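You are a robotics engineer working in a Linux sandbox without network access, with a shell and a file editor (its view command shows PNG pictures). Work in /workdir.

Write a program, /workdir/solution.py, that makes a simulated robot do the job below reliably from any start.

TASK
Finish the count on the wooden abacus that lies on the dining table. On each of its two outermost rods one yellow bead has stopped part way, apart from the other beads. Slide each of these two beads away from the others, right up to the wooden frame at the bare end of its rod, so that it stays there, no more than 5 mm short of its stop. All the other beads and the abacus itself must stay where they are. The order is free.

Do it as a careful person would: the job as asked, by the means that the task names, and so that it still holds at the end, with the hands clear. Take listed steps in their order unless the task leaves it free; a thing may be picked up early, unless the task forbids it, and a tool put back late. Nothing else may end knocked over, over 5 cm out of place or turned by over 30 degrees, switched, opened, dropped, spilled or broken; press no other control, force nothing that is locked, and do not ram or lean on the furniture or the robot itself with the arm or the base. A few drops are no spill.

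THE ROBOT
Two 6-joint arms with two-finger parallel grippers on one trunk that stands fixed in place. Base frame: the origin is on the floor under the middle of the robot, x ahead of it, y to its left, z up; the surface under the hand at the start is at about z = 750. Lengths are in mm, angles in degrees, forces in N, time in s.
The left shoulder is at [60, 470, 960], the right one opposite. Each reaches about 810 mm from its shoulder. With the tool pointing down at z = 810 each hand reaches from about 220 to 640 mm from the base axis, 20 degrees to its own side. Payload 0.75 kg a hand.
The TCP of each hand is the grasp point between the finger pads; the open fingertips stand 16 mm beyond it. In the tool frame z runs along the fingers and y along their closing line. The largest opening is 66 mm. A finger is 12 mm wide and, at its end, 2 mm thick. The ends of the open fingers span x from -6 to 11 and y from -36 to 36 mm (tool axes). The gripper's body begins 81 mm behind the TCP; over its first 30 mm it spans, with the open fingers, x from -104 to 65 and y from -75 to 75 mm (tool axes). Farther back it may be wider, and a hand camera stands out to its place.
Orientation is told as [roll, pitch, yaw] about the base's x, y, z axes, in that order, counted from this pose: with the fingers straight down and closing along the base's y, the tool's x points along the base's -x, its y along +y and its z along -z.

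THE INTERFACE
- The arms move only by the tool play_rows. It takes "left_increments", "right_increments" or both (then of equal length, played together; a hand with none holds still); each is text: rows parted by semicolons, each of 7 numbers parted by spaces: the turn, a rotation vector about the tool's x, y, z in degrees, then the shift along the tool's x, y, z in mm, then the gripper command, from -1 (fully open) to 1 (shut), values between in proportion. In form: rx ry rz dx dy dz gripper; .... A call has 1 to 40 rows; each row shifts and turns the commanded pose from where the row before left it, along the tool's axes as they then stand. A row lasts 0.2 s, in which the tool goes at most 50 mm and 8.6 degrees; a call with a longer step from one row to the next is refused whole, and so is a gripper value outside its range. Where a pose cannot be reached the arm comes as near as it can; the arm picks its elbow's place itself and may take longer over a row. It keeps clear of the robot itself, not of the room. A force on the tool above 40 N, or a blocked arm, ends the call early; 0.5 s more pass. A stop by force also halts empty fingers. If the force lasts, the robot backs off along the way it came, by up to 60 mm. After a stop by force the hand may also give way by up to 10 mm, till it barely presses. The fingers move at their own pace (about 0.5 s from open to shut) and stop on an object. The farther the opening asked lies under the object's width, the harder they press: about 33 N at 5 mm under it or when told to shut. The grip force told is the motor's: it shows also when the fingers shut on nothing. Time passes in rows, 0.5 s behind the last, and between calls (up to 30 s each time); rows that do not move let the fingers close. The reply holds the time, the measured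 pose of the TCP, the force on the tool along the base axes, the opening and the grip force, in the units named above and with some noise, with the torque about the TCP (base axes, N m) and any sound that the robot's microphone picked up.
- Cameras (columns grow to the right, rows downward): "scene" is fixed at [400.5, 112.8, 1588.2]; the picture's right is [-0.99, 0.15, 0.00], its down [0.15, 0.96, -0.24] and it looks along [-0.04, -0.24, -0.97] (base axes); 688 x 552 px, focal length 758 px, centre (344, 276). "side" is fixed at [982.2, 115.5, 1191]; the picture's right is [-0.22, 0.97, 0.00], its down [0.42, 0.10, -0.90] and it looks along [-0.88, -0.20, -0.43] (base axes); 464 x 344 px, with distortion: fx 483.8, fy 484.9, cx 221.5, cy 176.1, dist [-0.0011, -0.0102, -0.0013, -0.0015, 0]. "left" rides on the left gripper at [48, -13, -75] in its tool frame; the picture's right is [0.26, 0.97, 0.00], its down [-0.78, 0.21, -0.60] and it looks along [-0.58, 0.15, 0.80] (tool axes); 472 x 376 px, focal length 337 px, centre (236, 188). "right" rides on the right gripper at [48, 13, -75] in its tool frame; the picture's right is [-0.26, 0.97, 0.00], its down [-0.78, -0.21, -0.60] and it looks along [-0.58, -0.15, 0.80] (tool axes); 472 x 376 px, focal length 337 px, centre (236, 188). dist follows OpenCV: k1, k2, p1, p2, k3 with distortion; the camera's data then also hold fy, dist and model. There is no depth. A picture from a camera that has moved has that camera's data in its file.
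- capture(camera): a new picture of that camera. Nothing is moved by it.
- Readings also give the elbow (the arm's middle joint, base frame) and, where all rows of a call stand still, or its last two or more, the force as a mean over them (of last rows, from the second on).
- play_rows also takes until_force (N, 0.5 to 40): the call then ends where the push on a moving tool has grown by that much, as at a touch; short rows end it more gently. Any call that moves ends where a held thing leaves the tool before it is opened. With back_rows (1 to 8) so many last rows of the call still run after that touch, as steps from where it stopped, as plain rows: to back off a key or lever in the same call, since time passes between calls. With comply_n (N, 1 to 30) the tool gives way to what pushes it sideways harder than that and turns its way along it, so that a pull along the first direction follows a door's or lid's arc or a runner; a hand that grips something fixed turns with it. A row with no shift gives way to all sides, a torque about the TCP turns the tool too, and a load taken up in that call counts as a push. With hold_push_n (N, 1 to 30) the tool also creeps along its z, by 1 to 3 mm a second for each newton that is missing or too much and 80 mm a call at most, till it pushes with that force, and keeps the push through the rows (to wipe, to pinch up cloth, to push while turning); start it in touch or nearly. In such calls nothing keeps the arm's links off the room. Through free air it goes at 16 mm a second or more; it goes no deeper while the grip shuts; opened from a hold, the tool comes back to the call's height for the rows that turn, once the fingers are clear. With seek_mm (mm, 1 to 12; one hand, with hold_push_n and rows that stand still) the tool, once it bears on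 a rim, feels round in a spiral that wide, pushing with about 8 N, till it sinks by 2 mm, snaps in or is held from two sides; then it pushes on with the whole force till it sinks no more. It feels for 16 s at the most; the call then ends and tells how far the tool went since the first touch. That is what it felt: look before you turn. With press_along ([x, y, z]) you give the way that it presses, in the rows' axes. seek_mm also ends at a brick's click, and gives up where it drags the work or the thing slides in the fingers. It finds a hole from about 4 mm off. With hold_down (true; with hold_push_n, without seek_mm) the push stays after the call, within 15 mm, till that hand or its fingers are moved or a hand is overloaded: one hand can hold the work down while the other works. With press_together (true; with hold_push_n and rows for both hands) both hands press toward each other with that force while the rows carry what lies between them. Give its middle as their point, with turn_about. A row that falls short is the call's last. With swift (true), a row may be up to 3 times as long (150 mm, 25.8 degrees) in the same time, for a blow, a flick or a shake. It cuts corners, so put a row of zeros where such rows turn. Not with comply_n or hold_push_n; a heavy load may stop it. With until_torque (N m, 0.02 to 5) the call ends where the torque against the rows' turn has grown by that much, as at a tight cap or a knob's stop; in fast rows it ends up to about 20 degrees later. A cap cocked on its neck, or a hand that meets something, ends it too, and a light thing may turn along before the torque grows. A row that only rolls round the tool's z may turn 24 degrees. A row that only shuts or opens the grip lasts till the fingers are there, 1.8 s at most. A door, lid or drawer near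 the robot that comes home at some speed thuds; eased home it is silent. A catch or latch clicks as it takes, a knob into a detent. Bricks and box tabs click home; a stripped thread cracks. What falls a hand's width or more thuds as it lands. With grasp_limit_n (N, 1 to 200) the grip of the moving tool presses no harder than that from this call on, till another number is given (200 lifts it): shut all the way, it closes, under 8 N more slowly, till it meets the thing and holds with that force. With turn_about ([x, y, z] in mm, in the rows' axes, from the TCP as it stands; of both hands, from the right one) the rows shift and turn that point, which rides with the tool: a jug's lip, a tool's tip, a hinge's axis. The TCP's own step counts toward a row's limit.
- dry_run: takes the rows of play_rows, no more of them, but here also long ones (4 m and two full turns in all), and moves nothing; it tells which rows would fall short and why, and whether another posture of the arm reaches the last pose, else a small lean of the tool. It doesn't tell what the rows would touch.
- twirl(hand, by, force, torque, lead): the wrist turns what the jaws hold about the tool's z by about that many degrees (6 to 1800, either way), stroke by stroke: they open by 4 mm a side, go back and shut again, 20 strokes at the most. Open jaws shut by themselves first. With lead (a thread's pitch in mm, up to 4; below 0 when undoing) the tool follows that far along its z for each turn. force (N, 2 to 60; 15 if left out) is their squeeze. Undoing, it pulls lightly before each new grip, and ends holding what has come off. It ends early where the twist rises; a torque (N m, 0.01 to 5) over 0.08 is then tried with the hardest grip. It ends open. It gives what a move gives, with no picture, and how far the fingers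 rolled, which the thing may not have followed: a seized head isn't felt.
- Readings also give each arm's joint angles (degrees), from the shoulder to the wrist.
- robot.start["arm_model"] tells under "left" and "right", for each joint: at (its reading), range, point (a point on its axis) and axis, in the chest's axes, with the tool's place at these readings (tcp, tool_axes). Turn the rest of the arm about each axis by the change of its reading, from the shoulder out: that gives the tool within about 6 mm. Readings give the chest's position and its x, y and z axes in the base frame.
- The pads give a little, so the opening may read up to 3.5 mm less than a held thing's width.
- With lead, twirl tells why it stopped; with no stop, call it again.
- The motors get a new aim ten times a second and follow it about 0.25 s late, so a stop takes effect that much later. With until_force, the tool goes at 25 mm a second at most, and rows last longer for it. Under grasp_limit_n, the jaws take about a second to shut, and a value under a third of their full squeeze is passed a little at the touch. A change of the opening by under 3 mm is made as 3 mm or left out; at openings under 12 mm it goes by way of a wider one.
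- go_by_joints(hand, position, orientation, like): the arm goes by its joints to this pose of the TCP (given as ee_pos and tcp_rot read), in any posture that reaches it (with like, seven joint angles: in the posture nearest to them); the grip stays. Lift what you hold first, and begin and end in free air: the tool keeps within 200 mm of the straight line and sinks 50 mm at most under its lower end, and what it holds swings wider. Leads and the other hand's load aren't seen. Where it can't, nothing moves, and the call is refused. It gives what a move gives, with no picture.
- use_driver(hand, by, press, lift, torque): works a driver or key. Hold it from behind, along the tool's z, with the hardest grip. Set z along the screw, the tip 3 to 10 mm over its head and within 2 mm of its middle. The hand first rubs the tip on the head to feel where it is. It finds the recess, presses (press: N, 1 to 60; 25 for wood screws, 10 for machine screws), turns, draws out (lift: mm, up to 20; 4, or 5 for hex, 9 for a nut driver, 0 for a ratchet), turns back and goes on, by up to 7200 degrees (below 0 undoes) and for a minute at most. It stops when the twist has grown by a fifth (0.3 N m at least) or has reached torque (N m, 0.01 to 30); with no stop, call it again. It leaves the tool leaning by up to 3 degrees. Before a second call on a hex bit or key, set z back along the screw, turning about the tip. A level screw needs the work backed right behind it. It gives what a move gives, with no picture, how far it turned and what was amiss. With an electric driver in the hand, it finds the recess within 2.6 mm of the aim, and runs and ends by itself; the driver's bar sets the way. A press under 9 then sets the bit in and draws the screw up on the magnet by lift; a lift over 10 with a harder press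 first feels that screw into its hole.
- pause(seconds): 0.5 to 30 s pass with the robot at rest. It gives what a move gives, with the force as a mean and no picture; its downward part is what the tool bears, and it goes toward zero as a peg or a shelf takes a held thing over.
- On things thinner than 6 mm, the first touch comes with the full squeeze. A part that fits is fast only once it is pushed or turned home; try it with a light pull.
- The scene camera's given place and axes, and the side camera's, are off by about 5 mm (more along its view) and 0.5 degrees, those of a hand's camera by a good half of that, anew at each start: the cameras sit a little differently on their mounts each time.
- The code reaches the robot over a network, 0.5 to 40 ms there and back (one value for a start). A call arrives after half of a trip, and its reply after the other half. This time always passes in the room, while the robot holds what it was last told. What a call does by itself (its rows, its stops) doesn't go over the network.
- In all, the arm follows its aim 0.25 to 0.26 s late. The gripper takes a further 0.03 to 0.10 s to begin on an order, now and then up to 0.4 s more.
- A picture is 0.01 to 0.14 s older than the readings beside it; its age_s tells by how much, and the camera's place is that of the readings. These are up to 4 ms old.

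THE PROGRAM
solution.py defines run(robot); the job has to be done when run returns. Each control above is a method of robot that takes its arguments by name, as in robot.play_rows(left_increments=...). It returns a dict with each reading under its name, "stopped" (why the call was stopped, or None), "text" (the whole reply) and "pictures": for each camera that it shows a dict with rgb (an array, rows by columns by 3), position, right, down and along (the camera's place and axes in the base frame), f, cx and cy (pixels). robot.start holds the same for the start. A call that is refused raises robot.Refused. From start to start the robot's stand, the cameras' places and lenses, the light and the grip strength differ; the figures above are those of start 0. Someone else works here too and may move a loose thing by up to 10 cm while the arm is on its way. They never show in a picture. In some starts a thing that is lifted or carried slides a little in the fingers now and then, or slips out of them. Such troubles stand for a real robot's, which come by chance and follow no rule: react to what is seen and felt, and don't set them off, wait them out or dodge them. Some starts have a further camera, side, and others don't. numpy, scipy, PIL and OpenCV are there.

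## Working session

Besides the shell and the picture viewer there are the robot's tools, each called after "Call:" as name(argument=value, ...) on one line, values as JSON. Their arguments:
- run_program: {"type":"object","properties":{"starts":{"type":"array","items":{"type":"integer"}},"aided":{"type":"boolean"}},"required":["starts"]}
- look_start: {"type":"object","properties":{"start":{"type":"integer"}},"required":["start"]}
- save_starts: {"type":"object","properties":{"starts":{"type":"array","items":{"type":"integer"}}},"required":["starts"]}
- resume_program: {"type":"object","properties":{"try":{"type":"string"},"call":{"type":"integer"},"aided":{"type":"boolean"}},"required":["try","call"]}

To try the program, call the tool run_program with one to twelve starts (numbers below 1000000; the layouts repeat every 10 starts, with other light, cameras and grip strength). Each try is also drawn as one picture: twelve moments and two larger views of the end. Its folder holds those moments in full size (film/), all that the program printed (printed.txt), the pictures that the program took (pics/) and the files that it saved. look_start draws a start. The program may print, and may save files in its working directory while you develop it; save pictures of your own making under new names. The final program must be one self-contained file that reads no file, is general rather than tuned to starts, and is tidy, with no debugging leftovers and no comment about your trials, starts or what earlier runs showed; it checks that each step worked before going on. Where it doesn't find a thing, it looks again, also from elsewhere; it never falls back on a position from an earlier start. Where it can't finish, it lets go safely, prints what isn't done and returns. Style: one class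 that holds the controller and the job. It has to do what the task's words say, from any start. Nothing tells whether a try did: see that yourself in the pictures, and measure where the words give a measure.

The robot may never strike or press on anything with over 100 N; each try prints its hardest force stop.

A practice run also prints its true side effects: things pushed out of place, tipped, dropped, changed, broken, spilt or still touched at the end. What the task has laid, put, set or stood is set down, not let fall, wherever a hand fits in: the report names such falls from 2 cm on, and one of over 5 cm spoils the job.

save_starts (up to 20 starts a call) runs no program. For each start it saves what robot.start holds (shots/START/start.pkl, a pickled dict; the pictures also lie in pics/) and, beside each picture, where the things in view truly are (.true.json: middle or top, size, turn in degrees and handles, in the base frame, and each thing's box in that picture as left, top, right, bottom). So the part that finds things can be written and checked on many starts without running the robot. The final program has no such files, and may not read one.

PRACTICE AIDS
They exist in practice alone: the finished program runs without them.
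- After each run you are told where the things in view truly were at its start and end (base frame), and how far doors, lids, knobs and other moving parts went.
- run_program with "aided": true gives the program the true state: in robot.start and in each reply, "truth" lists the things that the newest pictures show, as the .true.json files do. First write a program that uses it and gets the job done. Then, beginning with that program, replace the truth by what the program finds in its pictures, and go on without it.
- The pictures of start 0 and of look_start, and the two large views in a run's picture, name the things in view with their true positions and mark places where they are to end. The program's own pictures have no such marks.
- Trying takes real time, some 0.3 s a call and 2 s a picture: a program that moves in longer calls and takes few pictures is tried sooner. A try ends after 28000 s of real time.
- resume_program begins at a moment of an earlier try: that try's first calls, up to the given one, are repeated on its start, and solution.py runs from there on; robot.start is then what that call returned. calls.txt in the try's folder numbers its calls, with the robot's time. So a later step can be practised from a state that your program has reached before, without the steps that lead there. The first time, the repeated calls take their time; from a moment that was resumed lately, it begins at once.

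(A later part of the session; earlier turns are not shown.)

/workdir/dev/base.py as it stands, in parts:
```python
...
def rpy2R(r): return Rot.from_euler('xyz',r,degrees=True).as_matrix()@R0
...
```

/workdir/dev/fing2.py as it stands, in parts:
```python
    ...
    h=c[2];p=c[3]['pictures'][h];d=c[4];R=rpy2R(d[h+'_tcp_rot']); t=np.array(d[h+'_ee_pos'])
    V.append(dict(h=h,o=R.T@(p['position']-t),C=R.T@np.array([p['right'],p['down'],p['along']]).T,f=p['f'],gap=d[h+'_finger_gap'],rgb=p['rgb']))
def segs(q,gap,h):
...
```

View /workdir/dev/h.png

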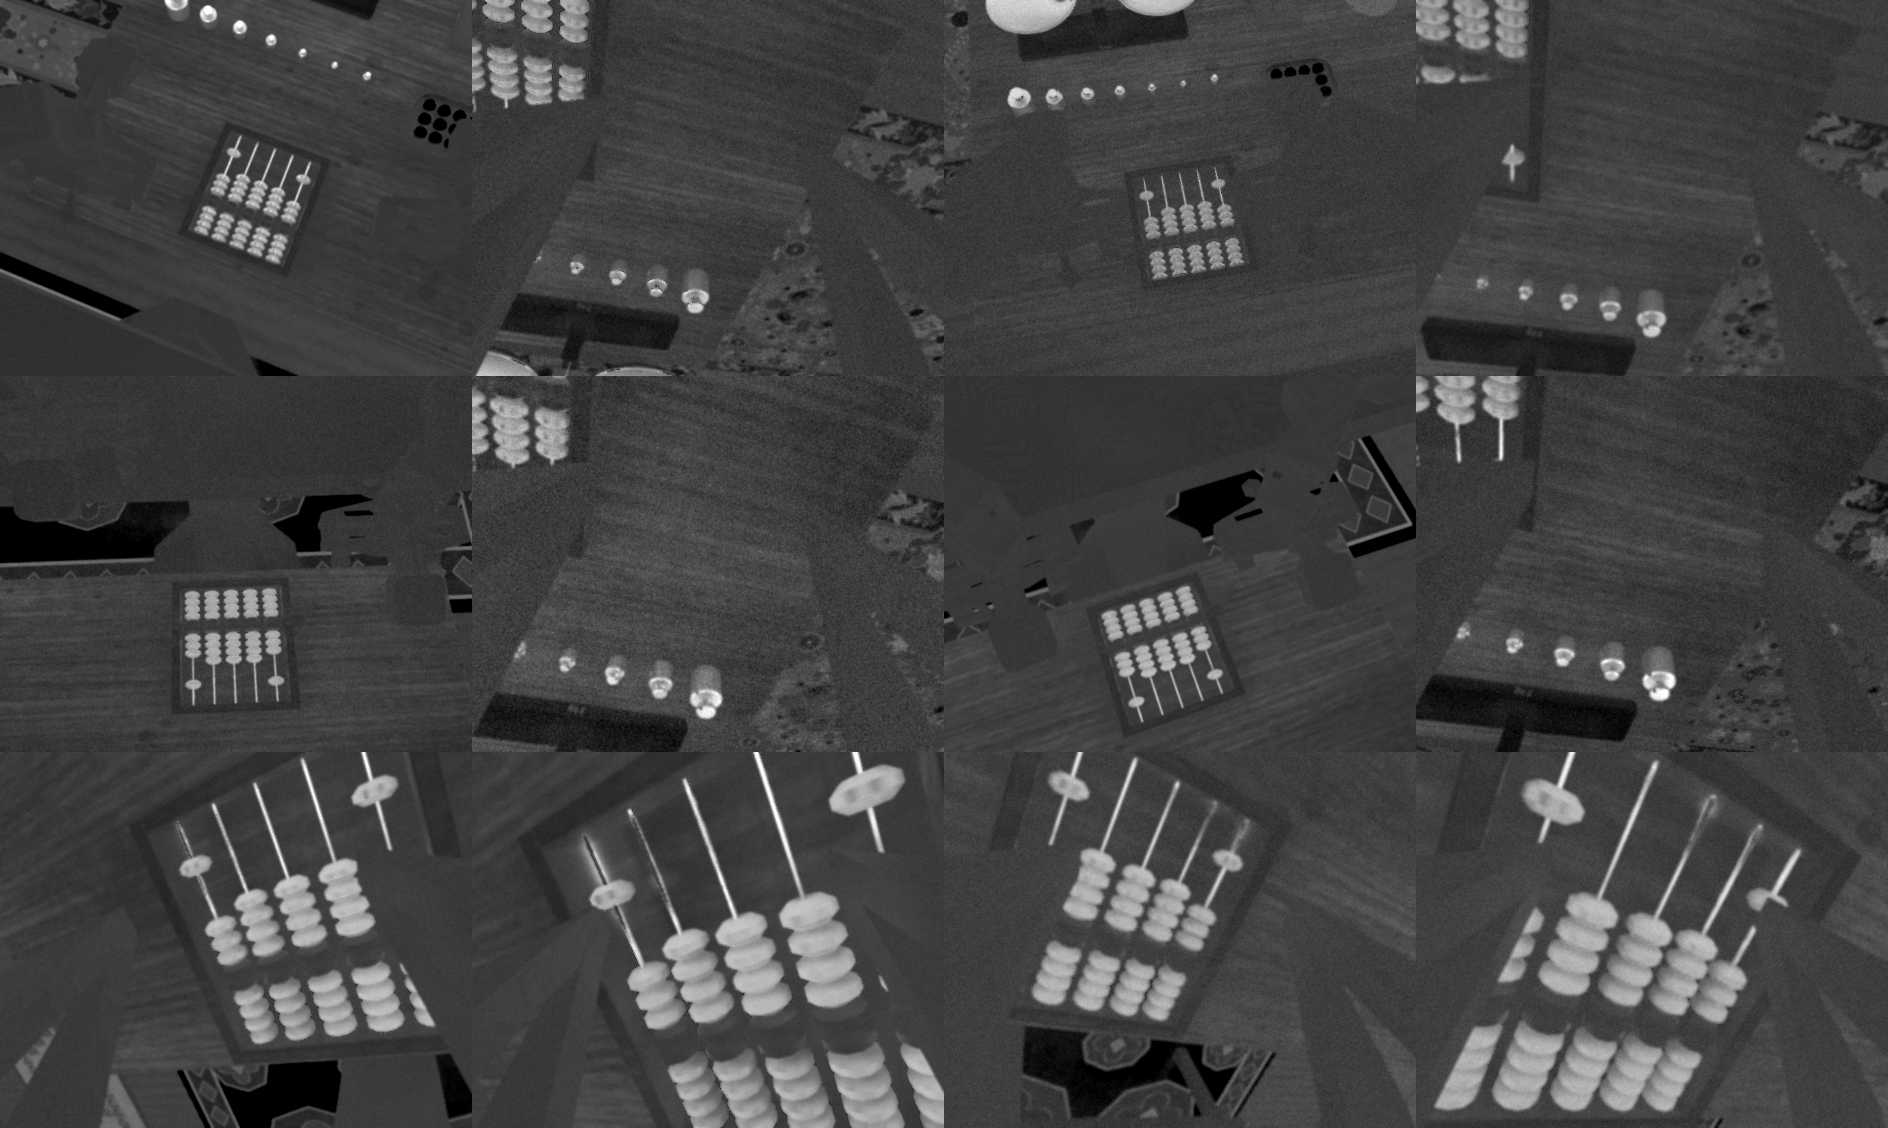

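```bash
cd /workdir; cat > dev/vision.py <<'E'
"""Slide the two stray beads of an abacus up to the frame at the bare end of their rods.

The fixed camera finds the abacus. Each bead is then pushed by one open finger of the
hand on its side. That hand is turned round, so that its camera looks down on the bead
and back over the abacus; a model of the abacus fitted to each picture tells where the
fingertip is and how far the bead still has to go.

Lengths are in mm. Poses are 4 x 4 matrices; a_in_b takes points from frame a to frame b.
The abacus frame has its origin in the middle of the middle rod, x towards the bare
ends and z up. The tip frame has the tool's axes and lies between the two fingertips.
"""
from types import SimpleNamespace

import cv2
import numpy as np
from scipy.ndimage import map_coordinates
from scipy.optimize import minimize
from scipy.spatial.transform import Rotation

# The abacus.
TABLE_Z = 750.0
ROD_HEIGHT = 19.0
ROD_RADIUS = 1.5
ROD_Y = (-60.0, -30.0, 0.0, 30.0, 60.0)
BEAD_X = -81.75 + 11.5 * np.arange(10)
DARK_BEADS = (4, 5)
BEAD_PROFILE = ((-5.5, 4.5), (-1.7, 11.0), (1.7, 11.0), (5.5, 4.5))  # place along the rod, radius
TRAVEL = 60.0
OPENING = np.array([88.0, 78.0, 17.0])  # half length and half width inside the frame, its top
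SIDES = (-1, 1)  # the outer rods, by the sign of their y

# The fingers.
TIP_IN_TOOL = np.array([1.5, 0.0, 13.0])
TIP_WIDTH = 9.7
TIP_THICKNESS = 2.1
FLARE_FRONT, FLARE_BACK, FLARE_INNER, FLARE_OUTER = 0.2, 0.37, 0.1, 0.45


def pose(rotation=np.eye(3), shift=(0.0, 0.0, 0.0)):
    matrix = np.eye(4)
    matrix[:3, :3], matrix[:3, 3] = rotation, shift
    return matrix


def turn(*vector):
    """The matrix of a rotation vector in degrees."""
    return Rotation.from_rotvec(vector, degrees=True).as_matrix()


def carry(matrix, points):
    return np.asarray(points) @ matrix[:3, :3].T + matrix[:3, 3]


def sample(image, pixels):
    return map_coordinates(image, [pixels[..., 1], pixels[..., 0]], order=1, mode="nearest")


def make_view(picture):
    """A picture with its lens, its read pose and how yellow each pixel is (0 to 1)."""
    rgb = cv2.GaussianBlur(picture["rgb"].astype(np.float32), (0, 0), 0.8)
    red, green, blue = rgb.transpose(2, 0, 1)
    yellow = (green - blue) - 0.45 * (red - green)
    axes = np.column_stack([picture["right"], picture["down"], picture["along"]])
    return SimpleNamespace(
        rgb=rgb,
        yellow=np.clip((yellow - 5.0) / 35.0, 0.0, 1.0),
        clear=np.ones(yellow.shape, np.uint8),
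        focal=picture["f"],
        centre=np.array([picture["cx"], picture["cy"]]) - 0.5,
        camera_in_base=pose(Rotation.from_matrix(axes).as_matrix(), picture["position"]),
    )


def project(view, thing_in_camera, points):
    seen = carry(thing_in_camera, points)
    return seen[..., :2] / np.maximum(seen[..., 2:], 1.0) * view.focal + view.centre


def look_up(image, pixels):
    """The values of an image at the nearest pixels, 0 outside it."""
    columns, rows = np.round(pixels).astype(int).T
    inside = (columns >= 0) & (columns < image.shape[1]) & (rows >= 0) & (rows < image.shape[0])
    return np.where(inside, image[rows * inside, columns * inside], 0)


def fill_hull(image, pixels, value):
    corners = np.round(np.clip(pixels, -5e3, 5e3) * 16).astype(np.int32)
    cv2.fillConvexPoly(image, cv2.convexHull(corners), value, shift=4)


def finger_section(sign, gap, height):
    """A finger's corners at a height above its tip: front inner, back inner, back outer, front outer."""
    front, back = TIP_WIDTH / 2 + FLARE_FRONT * height, -TIP_WIDTH / 2 - FLARE_BACK * height
    inner = sign * (gap / 2 + FLARE_INNER * height)
    outer = sign * (gap / 2 + TIP_THICKNESS + FLARE_OUTER * height)
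    return np.array([[front, inner, -height], [back, inner, -height],
                     [back, outer, -height], [front, outer, -height]])


def locate_fingers(view, tip_in_camera, gap):
    """Correct the place of the fingertips before a hand's camera by their outline.

    Returns the pose and the share of the outline that lies on an edge.
    """
    edges = []
    for sign in SIDES:
        tip, low, high = (finger_section(sign, gap, height) for height in (0.0, 1.5, 32.0))
        edges += [np.linspace(low[1], high[1], 30), np.linspace(low[3], high[3], 30),
                  np.linspace(tip[0], tip[1], 22)[3:-3]]
    normals = []
    for edge in edges:
        start, end = project(view, tip_in_camera, edge[[0, -1]])
        along = (end - start) / np.linalg.norm(end - start)
        normals.append(np.tile([-along[1], along[0]], (len(edge), 1)))
    points, normals = np.vstack(edges), np.vstack(normals)
    shade = np.log(view.rgb + 20.0)

    def contrast(shifts, image, reach):
        pixels = project(view, tip_in_camera, points + shifts[..., None, :])
        steps = [sample(channel, pixels + reach * normals) - sample(channel, pixels - reach * normals)
                 for channel in image.transpose(2, 0, 1)]
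        return np.linalg.norm(steps, axis=0)

    def strength(shifts, image, reach):
        return np.tanh(contrast(shifts, image, reach)).mean(axis=-1)

    grid = np.mgrid[-9:9.1, -9:9.1, -12:12.1].reshape(3, -1).T
    shift = grid[np.argmax(strength(grid, cv2.GaussianBlur(shade, (0, 0), 1.5), 2.5))]
    shift = minimize(lambda s: -strength(s, shade, 1.0), shift, method="Nelder-Mead",
                     options={"initial_simplex": shift + np.vstack([np.zeros(3), np.eye(3)]),
                              "xatol": 0.02, "fatol": 1e-5}).x
    return tip_in_camera @ pose(shift=shift), np.mean(contrast(shift, shade, 1.5) > 0.25)


def hide_fingers(view, tip_in_camera, gap):
    for sign in SIDES:
        corners = np.vstack([finger_section(sign, gap, height) for height in (0.0, 58.0)])
        fill_hull(view.clear, project(view, tip_in_camera, corners), 0)
    view.clear = cv2.erode(view.clear, np.ones((5, 5), np.uint8))


def bead_layout(slides):
    """The middle of each bead, whether it is yellow, and the side of a stray one (else 0)."""
    rod, place = np.divmod(np.arange(len(ROD_Y) * len(BEAD_X)), len(BEAD_X))
    middles = np.column_stack([BEAD_X[place], np.take(ROD_Y, rod), np.zeros(len(rod))])
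    outer = np.abs(middles[:, 1]) == ROD_Y[-1]
    stray = np.sign(middles[:, 1]).astype(int) * (outer & (place == len(BEAD_X) - 1))
    for side in SIDES:
        middles[stray == side, 0] += slides[side]
    return middles, ~np.isin(place, DARK_BEADS), stray


def bead_surface():
    angles = np.linspace(0, 2 * np.pi, 24, endpoint=False)
    return np.array([[x, radius * np.cos(a), radius * np.sin(a)]
                     for x, radius in BEAD_PROFILE for a in angles])


def in_sight(view, abacus_in_camera, points):
    """Which points are in the picture and hidden neither by the frame nor by a finger."""
    eye = np.linalg.inv(abacus_in_camera)[:3, 3]
    at_top = points + (eye - points) * (OPENING[2] - points[:, 2:]) / (eye[2] - points[:, 2:])
    return (np.all(np.abs(at_top[:, :2]) < OPENING[:2] - 0.5, axis=1)
            & (look_up(view.clear, project(view, abacus_in_camera, points)) > 0))


def bead_outlines(view, abacus_in_camera, slides):
    """Points where the model shows yellow beads end, with the picture's normals out of the yellow."""
    middles, yellow, stray = bead_layout(slides)
    surface = bead_surface()
    labels = np.zeros(view.yellow.shape, np.uint8)
    rod_label = len(middles) + 1
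    for y in ROD_Y:
        ends = np.array([[BEAD_X[-2], y, 0.0], [OPENING[0], y, 0.0]])
        rod = ends[:, None] + surface * [0, 1, 1] * ROD_RADIUS / BEAD_PROFILE[1][1]
        fill_hull(labels, project(view, abacus_in_camera, rod.reshape(-1, 3)), rod_label)
    points, normals, owners = [], [], []
    for bead in np.argsort(-np.linalg.norm(carry(abacus_in_camera, middles), axis=1)):
        corners = middles[bead] + surface
        pixels = project(view, abacus_in_camera, corners)
        fill_hull(labels, pixels, int(bead) + 1)
        hull = cv2.convexHull(pixels.astype(np.float32), returnPoints=False).ravel()
        hull = np.append(hull, hull[0])
        steps = np.diff(pixels[hull], axis=0)
        lengths = np.linalg.norm(steps, axis=1)
        run = np.append(0.0, np.cumsum(lengths))
        spots = np.linspace(0, run[-1], 40, endpoint=False)
        step = np.searchsorted(run, spots, side="right") - 1
        points.append(np.column_stack([np.interp(spots, run, axis) for axis in corners[hull].T]))
        normals.append(steps[step][:, ::-1] * [1, -1] / lengths[step, None])
        owners.append(np.full(len(spots), bead))
    points, normals, owners = np.vstack(points), np.vstack(normals), np.concatenate(owners)
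    pixels = project(view, abacus_in_camera, points)
    is_yellow = np.concatenate([[False], yellow, [True]])
    keep = in_sight(view, abacus_in_camera, points) & (look_up(labels, pixels - 1.5 * normals) == owners + 1)
    for distance in (1.5, 3.5):
        beyond = pixels + distance * normals
        keep &= (is_yellow[look_up(labels, beyond)] != yellow[owners]) & (look_up(view.clear, beyond) > 0)
    normals[~yellow[owners]] *= -1
    return points[keep], normals[keep], stray[owners[keep]]


def edge_offsets(view, pixels, normals, reach):
    """How far along each normal the yellow ends (pixels), and whether it does within reach."""
    offsets = np.arange(-reach - 1.0, reach + 1.01, 0.5)
    profile = sample(view.yellow, pixels[:, None] + offsets[:, None] * normals[:, None])
    fall = np.maximum(profile[:, :-4] - profile[:, 4:], 0.0)
    offsets = offsets[2:-2]
    best = np.argmax(fall * (1.0 - 0.4 * np.abs(offsets) / reach), axis=1)
    weights = fall ** 2 * (np.abs(offsets - offsets[best, None]) <= 1.5) + 1e-9
    return weights @ offsets / weights.sum(axis=1), fall[np.arange(len(best)), best] > 0.15


def scan_slide(view, abacus_in_camera, side):
    """The slide at which a stray bead best explains the picture; None if it isn't seen."""
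    slides = np.arange(0.0, TRAVEL + 0.1, 1.0)
    scores = []
    for slide in slides:
        wings = np.array([[BEAD_X[-1] + slide + x, side * ROD_Y[-1] + y, 0.0]
                          for x in (-2.5, 0.0, 2.5) for y in (-8, -6, -4, 4, 6, 8)])
        yellow = sample(view.yellow, project(view, abacus_in_camera, wings))
        scores.append(np.mean(yellow * in_sight(view, abacus_in_camera, wings)))
    return slides[np.argmax(scores)] if max(scores) > 0.3 else None


def fit_abacus(view, abacus_in_camera, slides, reaches):
    """Draw the model's outlines onto the picture's edges, searching ever less far."""
    slides = dict(slides)
    for reach in reaches:
        points, normals, stray = bead_outlines(view, abacus_in_camera, slides)
        offsets, found = edge_offsets(view, project(view, abacus_in_camera, points), normals, reach)
        seen = carry(abacus_in_camera, points)
        slope = np.column_stack([normals, -np.sum(normals * seen[:, :2], axis=1) / seen[:, 2]])
        slope = (slope * view.focal / seen[:, 2:]) @ abacus_in_camera[:3, :3]
        jacobian = np.column_stack([np.cross(points, slope) * np.radians(1.0), slope]
                                   + [slope[:, 0] * (stray == side) for side in SIDES])
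        change = np.zeros(8)
        for _ in range(5):
            weights = found / (1.0 + ((offsets - jacobian @ change) / (0.3 * reach)) ** 2)
            weighted = jacobian.T * weights
            change = np.linalg.solve(weighted @ jacobian + np.eye(8), weighted @ offsets)
        abacus_in_camera = abacus_in_camera @ pose(turn(*change[:3]), change[3:6])
        for side, shift in zip(SIDES, change[6:]):
            slides[side] += shift
    agrees = found & (np.abs(offsets - jacobian @ change) < 1.2)
    return SimpleNamespace(
        abacus_in_camera=abacus_in_camera,
        slides=slides,
        quality=agrees.sum() / max(len(agrees), 250),
        bead_seen={side: np.sum(agrees & (stray == side)) >= max(8, 0.6 * np.sum(stray == side))
                   for side in SIDES},
    )


def match_from_above(view, middle, yaws, radius):
    """Likely poses of the abacus in the base frame, from the picture redrawn as a plan of the table."""
    cell, half = 2.0, 60
    count = int(radius / cell) + half
    height = TABLE_Z + ROD_HEIGHT
    plan = np.mgrid[-count:count + 1, -count:count + 1].transpose(1, 2, 0) * cell + middle[:2]
    plan = np.dstack([plan, np.full(plan.shape[:2], height)])
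    pixels = project(view, np.linalg.inv(view.camera_in_base), plan.reshape(-1, 3))
    yellow = cv2.GaussianBlur(look_up(view.yellow, pixels).reshape(plan.shape[:2]).astype(np.float32), (0, 0), 1.0)
    clear = look_up(view.clear, pixels).reshape(plan.shape[:2]).astype(np.float32)
    evidence = (yellow - 0.3) * clear
    patch = np.mgrid[-half:half + 1, -half:half + 1].transpose(1, 2, 0) * cell
    matches = []
    for yaw in yaws:
        x, y = (patch @ turn(0, 0, yaw)[:2, :2]).transpose(2, 0, 1)
        off_rod = np.min(np.abs(y[..., None] - ROD_Y), axis=-1)
        place = np.floor((x - BEAD_X[0]) / (BEAD_X[1] - BEAD_X[0]) + 0.5)
        outer = np.abs(y) > (ROD_Y[-1] + ROD_Y[-2]) / 2
        in_row = (place >= 0) & (place < len(BEAD_X) - outer)
        bare = (place >= 0) & ~in_row & (x < OPENING[0])
        template = np.where((np.abs(x) < OPENING[0] + 12) & (np.abs(y) < OPENING[1] + 12), -0.6, 0.0)
        template[bare & outer & (off_rod < 11)] = 0.0
        template[bare & (off_rod < 2.5)] = 1.0
        template[in_row & ~np.isin(place, DARK_BEADS) & (off_rod < 10)] = 1.0
        scores = cv2.matchTemplate(evidence, template.astype(np.float32), cv2.TM_CCORR)
        row, column = np.unravel_index(np.argmax(scores), scores.shape)
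        matches.append((scores[row, column], pose(turn(0, 0, yaw), plan[row + half, column + half])))
    return [match for _, match in sorted(matches, key=lambda match: -match[0])]


def find_abacus(view, middle, yaws, radius):
    """The best fit of the abacus within a radius of a place on the table."""
    fits = []
    for abacus_in_base in match_from_above(view, middle, yaws, radius)[:3]:
        abacus_in_camera = np.linalg.inv(view.camera_in_base) @ abacus_in_base
        fit = fit_abacus(view, abacus_in_camera, dict.fromkeys(SIDES, TRAVEL / 2), (8, 8, 6, 6, 4, 4))
        fits.append(track_abacus(view, fit.abacus_in_camera, fit.slides, (3,)))
    return max(fits, key=lambda fit: fit.quality)


def track_abacus(view, abacus_in_camera, slides, reaches=(8, 6, 4, 3)):
    """Fit the abacus from a pose that is nearly right, finding the stray beads afresh."""
    fit = fit_abacus(view, abacus_in_camera, slides, reaches)
    for side in SIDES:
        slide = scan_slide(view, fit.abacus_in_camera, side)
        fit.slides[side] = slides[side] if slide is None else slide
    return fit_abacus(view, fit.abacus_in_camera, fit.slides, (4, 3, 2.5, 2.5))
E
cat > dev/util.py <<'E'
import pickle,json,glob,sys,time,numpy as np,cv2
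sys.path.insert(0,'/workdir/dev')
import vision as V
from vision import *
from base import rpy2R
np.set_printoptions(suppress=True,precision=2,linewidth=160)
inv=np.linalg.inv
def overlay(view,fit,k=2,tip=None,gap=66):
    im=cv2.resize(view.rgb.astype(np.uint8),None,fx=k,fy=k,interpolation=cv2.INTER_CUBIC)
    up=lambda u: tuple(np.round((u+.5)*k-.5).astype(int))
    if fit is not None:
        P,N,S=bead_outlines(view,fit.abacus_in_camera,fit.slides)
        for u,s in zip(project(view,fit.abacus_in_camera,P),S): cv2.circle(im,up(u),1,(255,0,255) if s else(0,0,255),-1)
        for e in(0,12):
            c=project(view,fit.abacus_in_camera,(V.OPENING+[e,e,0])*np.array([[1,1,1],[1,-1,1],[-1,-1,1],[-1,1,1]]))
            for i in range(4): cv2.line(im,up(c[i]),up(c[i-1]),(0,255,255),1)
    if tip is not None:
        for s in(-1,1):
            a,b=[project(view,tip,finger_section(s,gap,h)) for h in(0,32)]
            for p,q in((a[0],a[1]),(a[1],b[1]),(a[3],b[3])): cv2.line(im,up(p),up(q),(0,255,0),1)
    return im
def toolpose(d,h): return pose(rpy2R(d[h+'_tcp_rot']),d[h+'_ee_pos'])
E
cat > dev/t1.py <<'E'
from util import *
L=pickle.load(open('/workdir/runs/003_start0/log.pkl','rb'))
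ims=[]
for c in L:
    if c[0]=='cap' and (c[1].startswith('y175') or c[1]=='g-1.0'):
        h=c[2];v=make_view(c[3]['pictures'][h]);d=c[4]
        t=time.time()
        t0=inv(v.camera_in_base)@toolpose(d,h)@pose(shift=TIP_IN_TOOL)
        tip,q=locate_fingers(v,t0,d[h+'_finger_gap']); t1=time.time()
        hide_fingers(v,tip,d[h+'_finger_gap'])
        f=find_abacus(v,np.array([430,-50.]),np.arange(-12,13,3),60)
        A=v.camera_in_base@f.abacus_in_camera
        print(h,c[1],'fing',(inv(t0)@tip)[:3,3],'%.2f'%q,'q %.2f'%f.quality,np.array(list(f.slides.values())),[int(b) for b in f.bead_seen.values()],A[:3,3],Rotation.from_matrix(A[:3,:3]).as_rotvec(degrees=True),'%.1f %.1f'%(t1-t,time.time()-t1))
        if c[1] in('y175 h30','y175 h120'): ims.append(overlay(v,f,2,tip,d[h+'_finger_gap']))
cv2.imwrite('/workdir/dev/h.png',np.vstack([np.hstack(ims[:2]),np.hstack(ims[2:])])[...,::-1])
E
cd dev; python3 t1.py
```

```text
right g-1.0 fing [ 1.02  1.17 -3.6 ] 0.91 q 0.92 [34.93 34.61] [1, 1] [424.07 -64.1  764.46] [-3.22 -0.2   2.15] 0.4 0.3
right y175 h120 fing [ 1.95  0.93 -3.54] 0.89 q 0.83 [34.09 34.38] [1, 1] [432.09 -64.61 774.  ] [-4.46 -1.75  2.46] 0.3 0.3
right y175 h70 fing [ 1.73  0.69 -3.51] 0.88 q 0.79 [34.36 34.55] [0, 0] [430.9  -62.18 773.35] [-4.13 -1.66  2.62] 0.3 0.3
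right y175 h30 fing [ 1.75  1.46 -3.13] 0.90 q 0.71 [34.28 34.62] [0, 0] [430.05 -60.26 772.91] [-4.28 -1.45  2.73] 0.3 0.3
left g-1.0 fing [0.01 2.22 4.81] 0.96 q 0.96 [34.61 34.06] [1, 1] [430.48 -32.83 744.48] [ 5.26 -3.57 -4.08] 0.4 0.3
left y175 h120 fing [0.51 3.05 5.04] 0.91 q 0.85 [34.24 33.41] [1, 1] [441.94 -49.51 767.46] [ 5.33 -5.92 -4.08] 0.3 0.3
left y175 h70 fing [0.08 3.15 4.91] 0.77 q 0.78 [34.19 34.07] [1, 0] [435.71 -52.15 766.12] [ 4.36 -5.99 -4.43] 0.3 0.3
left y175 h30 fing [0.49 2.96 5.01] 0.82 q 0.68 [35.15 34.38] [0, 0] [430.9  -55.37 764.25] [ 3.98 -5.59 -5.01] 0.3 0.3
```

View /workdir/dev/h.png

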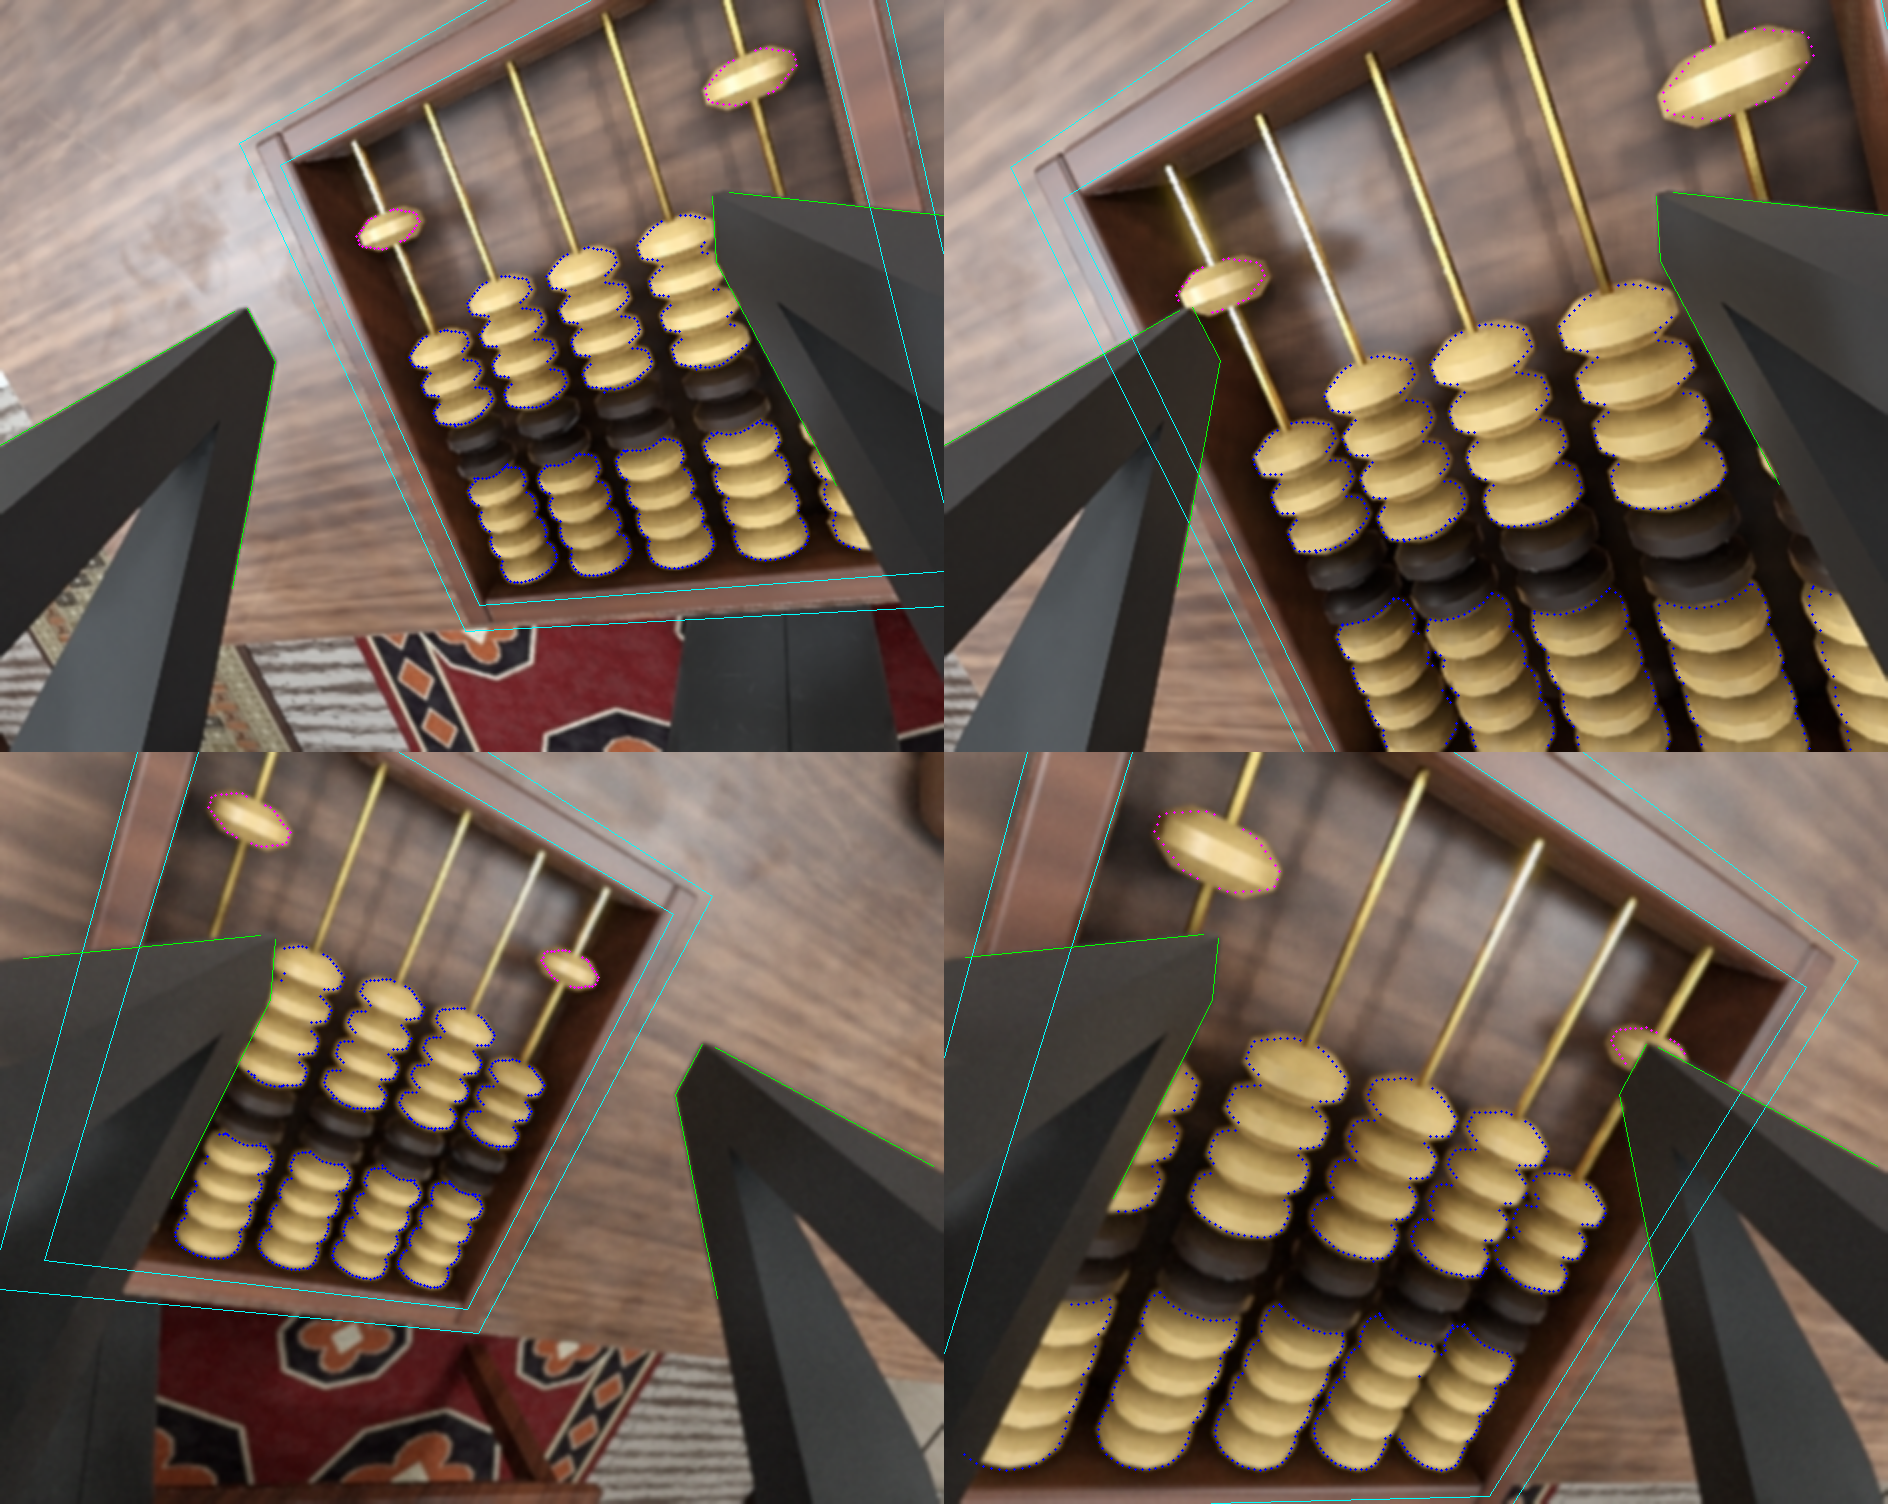

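```bash
cd /workdir/dev; cat > t2.py <<'E'
from util import *
L=pickle.load(open('/workdir/runs/003_start0/log.pkl','rb'))
D=[]
for c in L:
    if c[0]=='cap' and (c[1].startswith('y175') or c[1]=='g-1.0'):
        h=c[2];v=make_view(c[3]['pictures'][h]);d=c[4]
        t0=inv(v.camera_in_base)@toolpose(d,h)@pose(shift=TIP_IN_TOOL)
        tip,q=locate_fingers(v,t0,d[h+'_finger_gap']); hide_fingers(v,tip,d[h+'_finger_gap'])
        D.append([v,find_abacus(v,np.array([430,-50.]),np.arange(-12,13,3),60)])
V.OPENING[1]=75
def cost(z,show=False):
    V.BEAD_PROFILE=((-z[0],z[1]),(-z[2],z[3]),(z[2],z[3]),(z[0],z[1])); V.BEAD_X=(np.arange(10)-4.5)*z[4]-30
    c=[]
    for e in D:
        v,f=e; f=fit_abacus(v,f.abacus_in_camera,f.slides,(3,2.5))
        P,N,S=bead_outlines(v,f.abacus_in_camera,f.slides);o,ok=edge_offsets(v,project(v,f.abacus_in_camera,P),N,3)
        c.append(np.mean(np.minimum(abs(o),2)*ok+2*~ok))
        if show: e[1]=f; print('%.2f %.2f'%(f.quality,o[ok].mean()),np.array(list(f.slides.values())),f.bead_seen.values())
    return np.mean(c)
z=np.array([5.5,4.5,1.7,11,11.5])
r=minimize(cost,z,method='Nelder-Mead',options=dict(initial_simplex=z+np.vstack([np.zeros(5),np.diag([.3,1,.5,.3,.05])]),maxfev=130))
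print(r.x,r.fun); cost(r.x,True)
# frame: scan the top height and the edge places
def edge_score(kind,d,z):
    sc=[]
    for v,f in D:
        for s in(-1,1):
            t=np.linspace(-60,60,40)
            P=np.column_stack([t,np.full(40,s*d),np.full(40,z)]) if kind=='y' else np.column_stack([np.full(40,s*d),t,np.full(40,z)])
            u=project(v,f.abacus_in_camera,P);a=u[-1]-u[0];a/=np.linalg.norm(a);n=np.array([-a[1],a[0]])
            ok=look_up(v.clear,u)>0; g=np.log(v.rgb.sum(2)+30)
            if ok.sum()>10: sc.append(abs((sample(g,u+n)-sample(g,u-n))[ok].mean()))
    return np.sum(np.sqrt(sc))
for kind,rng in(('y',np.arange(70,80,.5)),('x',np.arange(84,93,.5)),('y',np.arange(82,92,.5)),('x',np.arange(95,104,.5))):
    R=sorted([(edge_score(kind,d,z),d,z) for d in rng for z in np.arange(11,21,1.)])[::-1][:3];print(kind,np.array(R).round(1).tolist())
E
python3 t2.py
```

```text
[ 5.65  6.25  2.2  11.39 11.4 ] 0.30334058553800325
0.93 -0.11 [35.42 35.05] dict_values([np.True_, np.True_])
0.99 0.02 [34.62 35.04] dict_values([np.True_, np.True_])
0.99 -0.03 [34.74 35.01] dict_values([np.True_, np.True_])
0.97 -0.07 [34.82 35.08] dict_values([np.True_, np.True_])
0.95 -0.15 [34.66 34.44] dict_values([np.True_, np.True_])
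1.00 0.15 [34.67 34.01] dict_values([np.True_, np.True_])
0.99 0.14 [34.93 34.48] dict_values([np.True_, np.True_])
0.96 0.12 [35.18 34.68] dict_values([np.True_, np.True_])
y [[8.6, 79.0, 12.0], [8.5, 78.5, 12.0], [8.5, 78.5, 13.0]]
x [[9.1, 87.5, 13.0], [9.0, 88.0, 13.0], [8.9, 88.0, 12.0]]
y [[4.3, 89.0, 13.0], [4.1, 89.0, 14.0], [4.1, 82.0, 11.0]]
x [[5.3, 98.5, 15.0], [5.3, 99.0, 14.0], [5.0, 98.5, 16.0]]
```

```bash
cd /workdir/dev; python3 - <<'E'
s=open('t2.py').read()
s=s[:s.index('# frame: scan')]
s=s.replace("*z[4]-30","*11.5-30").replace("z=np.array([5.5,4.5,1.7,11,11.5])","z=np.array([5.6,6.2,2.2,11.3])").replace("np.zeros(5),np.diag([.3,1,.5,.3,.05])","np.zeros(4),np.diag([.2,.6,.3,.2])").replace("maxfev=130","maxfev=80").replace("V.OPENING[1]=75","V.OPENING[1:]=78,13")
s+="""
ims=[overlay(*D[i],2) for i in(0,1,4,5)]
cv2.imwrite('/workdir/dev/h.png',np.vstack([np.hstack([ims[0][150:560],ims[2][100:510]]),np.hstack([ims[1],ims[3]])])[...,::-1])
"""
open('t2.py','w').write(s)
E
python3 t2.py
```

```text
[ 5.62  6.23  2.18 11.42] 0.3014419465851822
0.93 -0.11 [35.61 35.06] dict_values([np.True_, np.True_])
0.99 0.02 [34.78 34.85] dict_values([np.True_, np.True_])
0.99 -0.02 [34.87 34.86] dict_values([np.True_, np.True_])
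0.96 -0.06 [34.89 34.9 ] dict_values([np.True_, np.True_])
0.95 -0.15 [34.55 34.39] dict_values([np.True_, np.True_])
1.00 0.16 [34.57 34.26] dict_values([np.True_, np.True_])
0.99 0.13 [34.78 34.65] dict_values([np.True_, np.True_])
0.95 0.12 [35.   34.79] dict_values([np.True_, np.True_])
```

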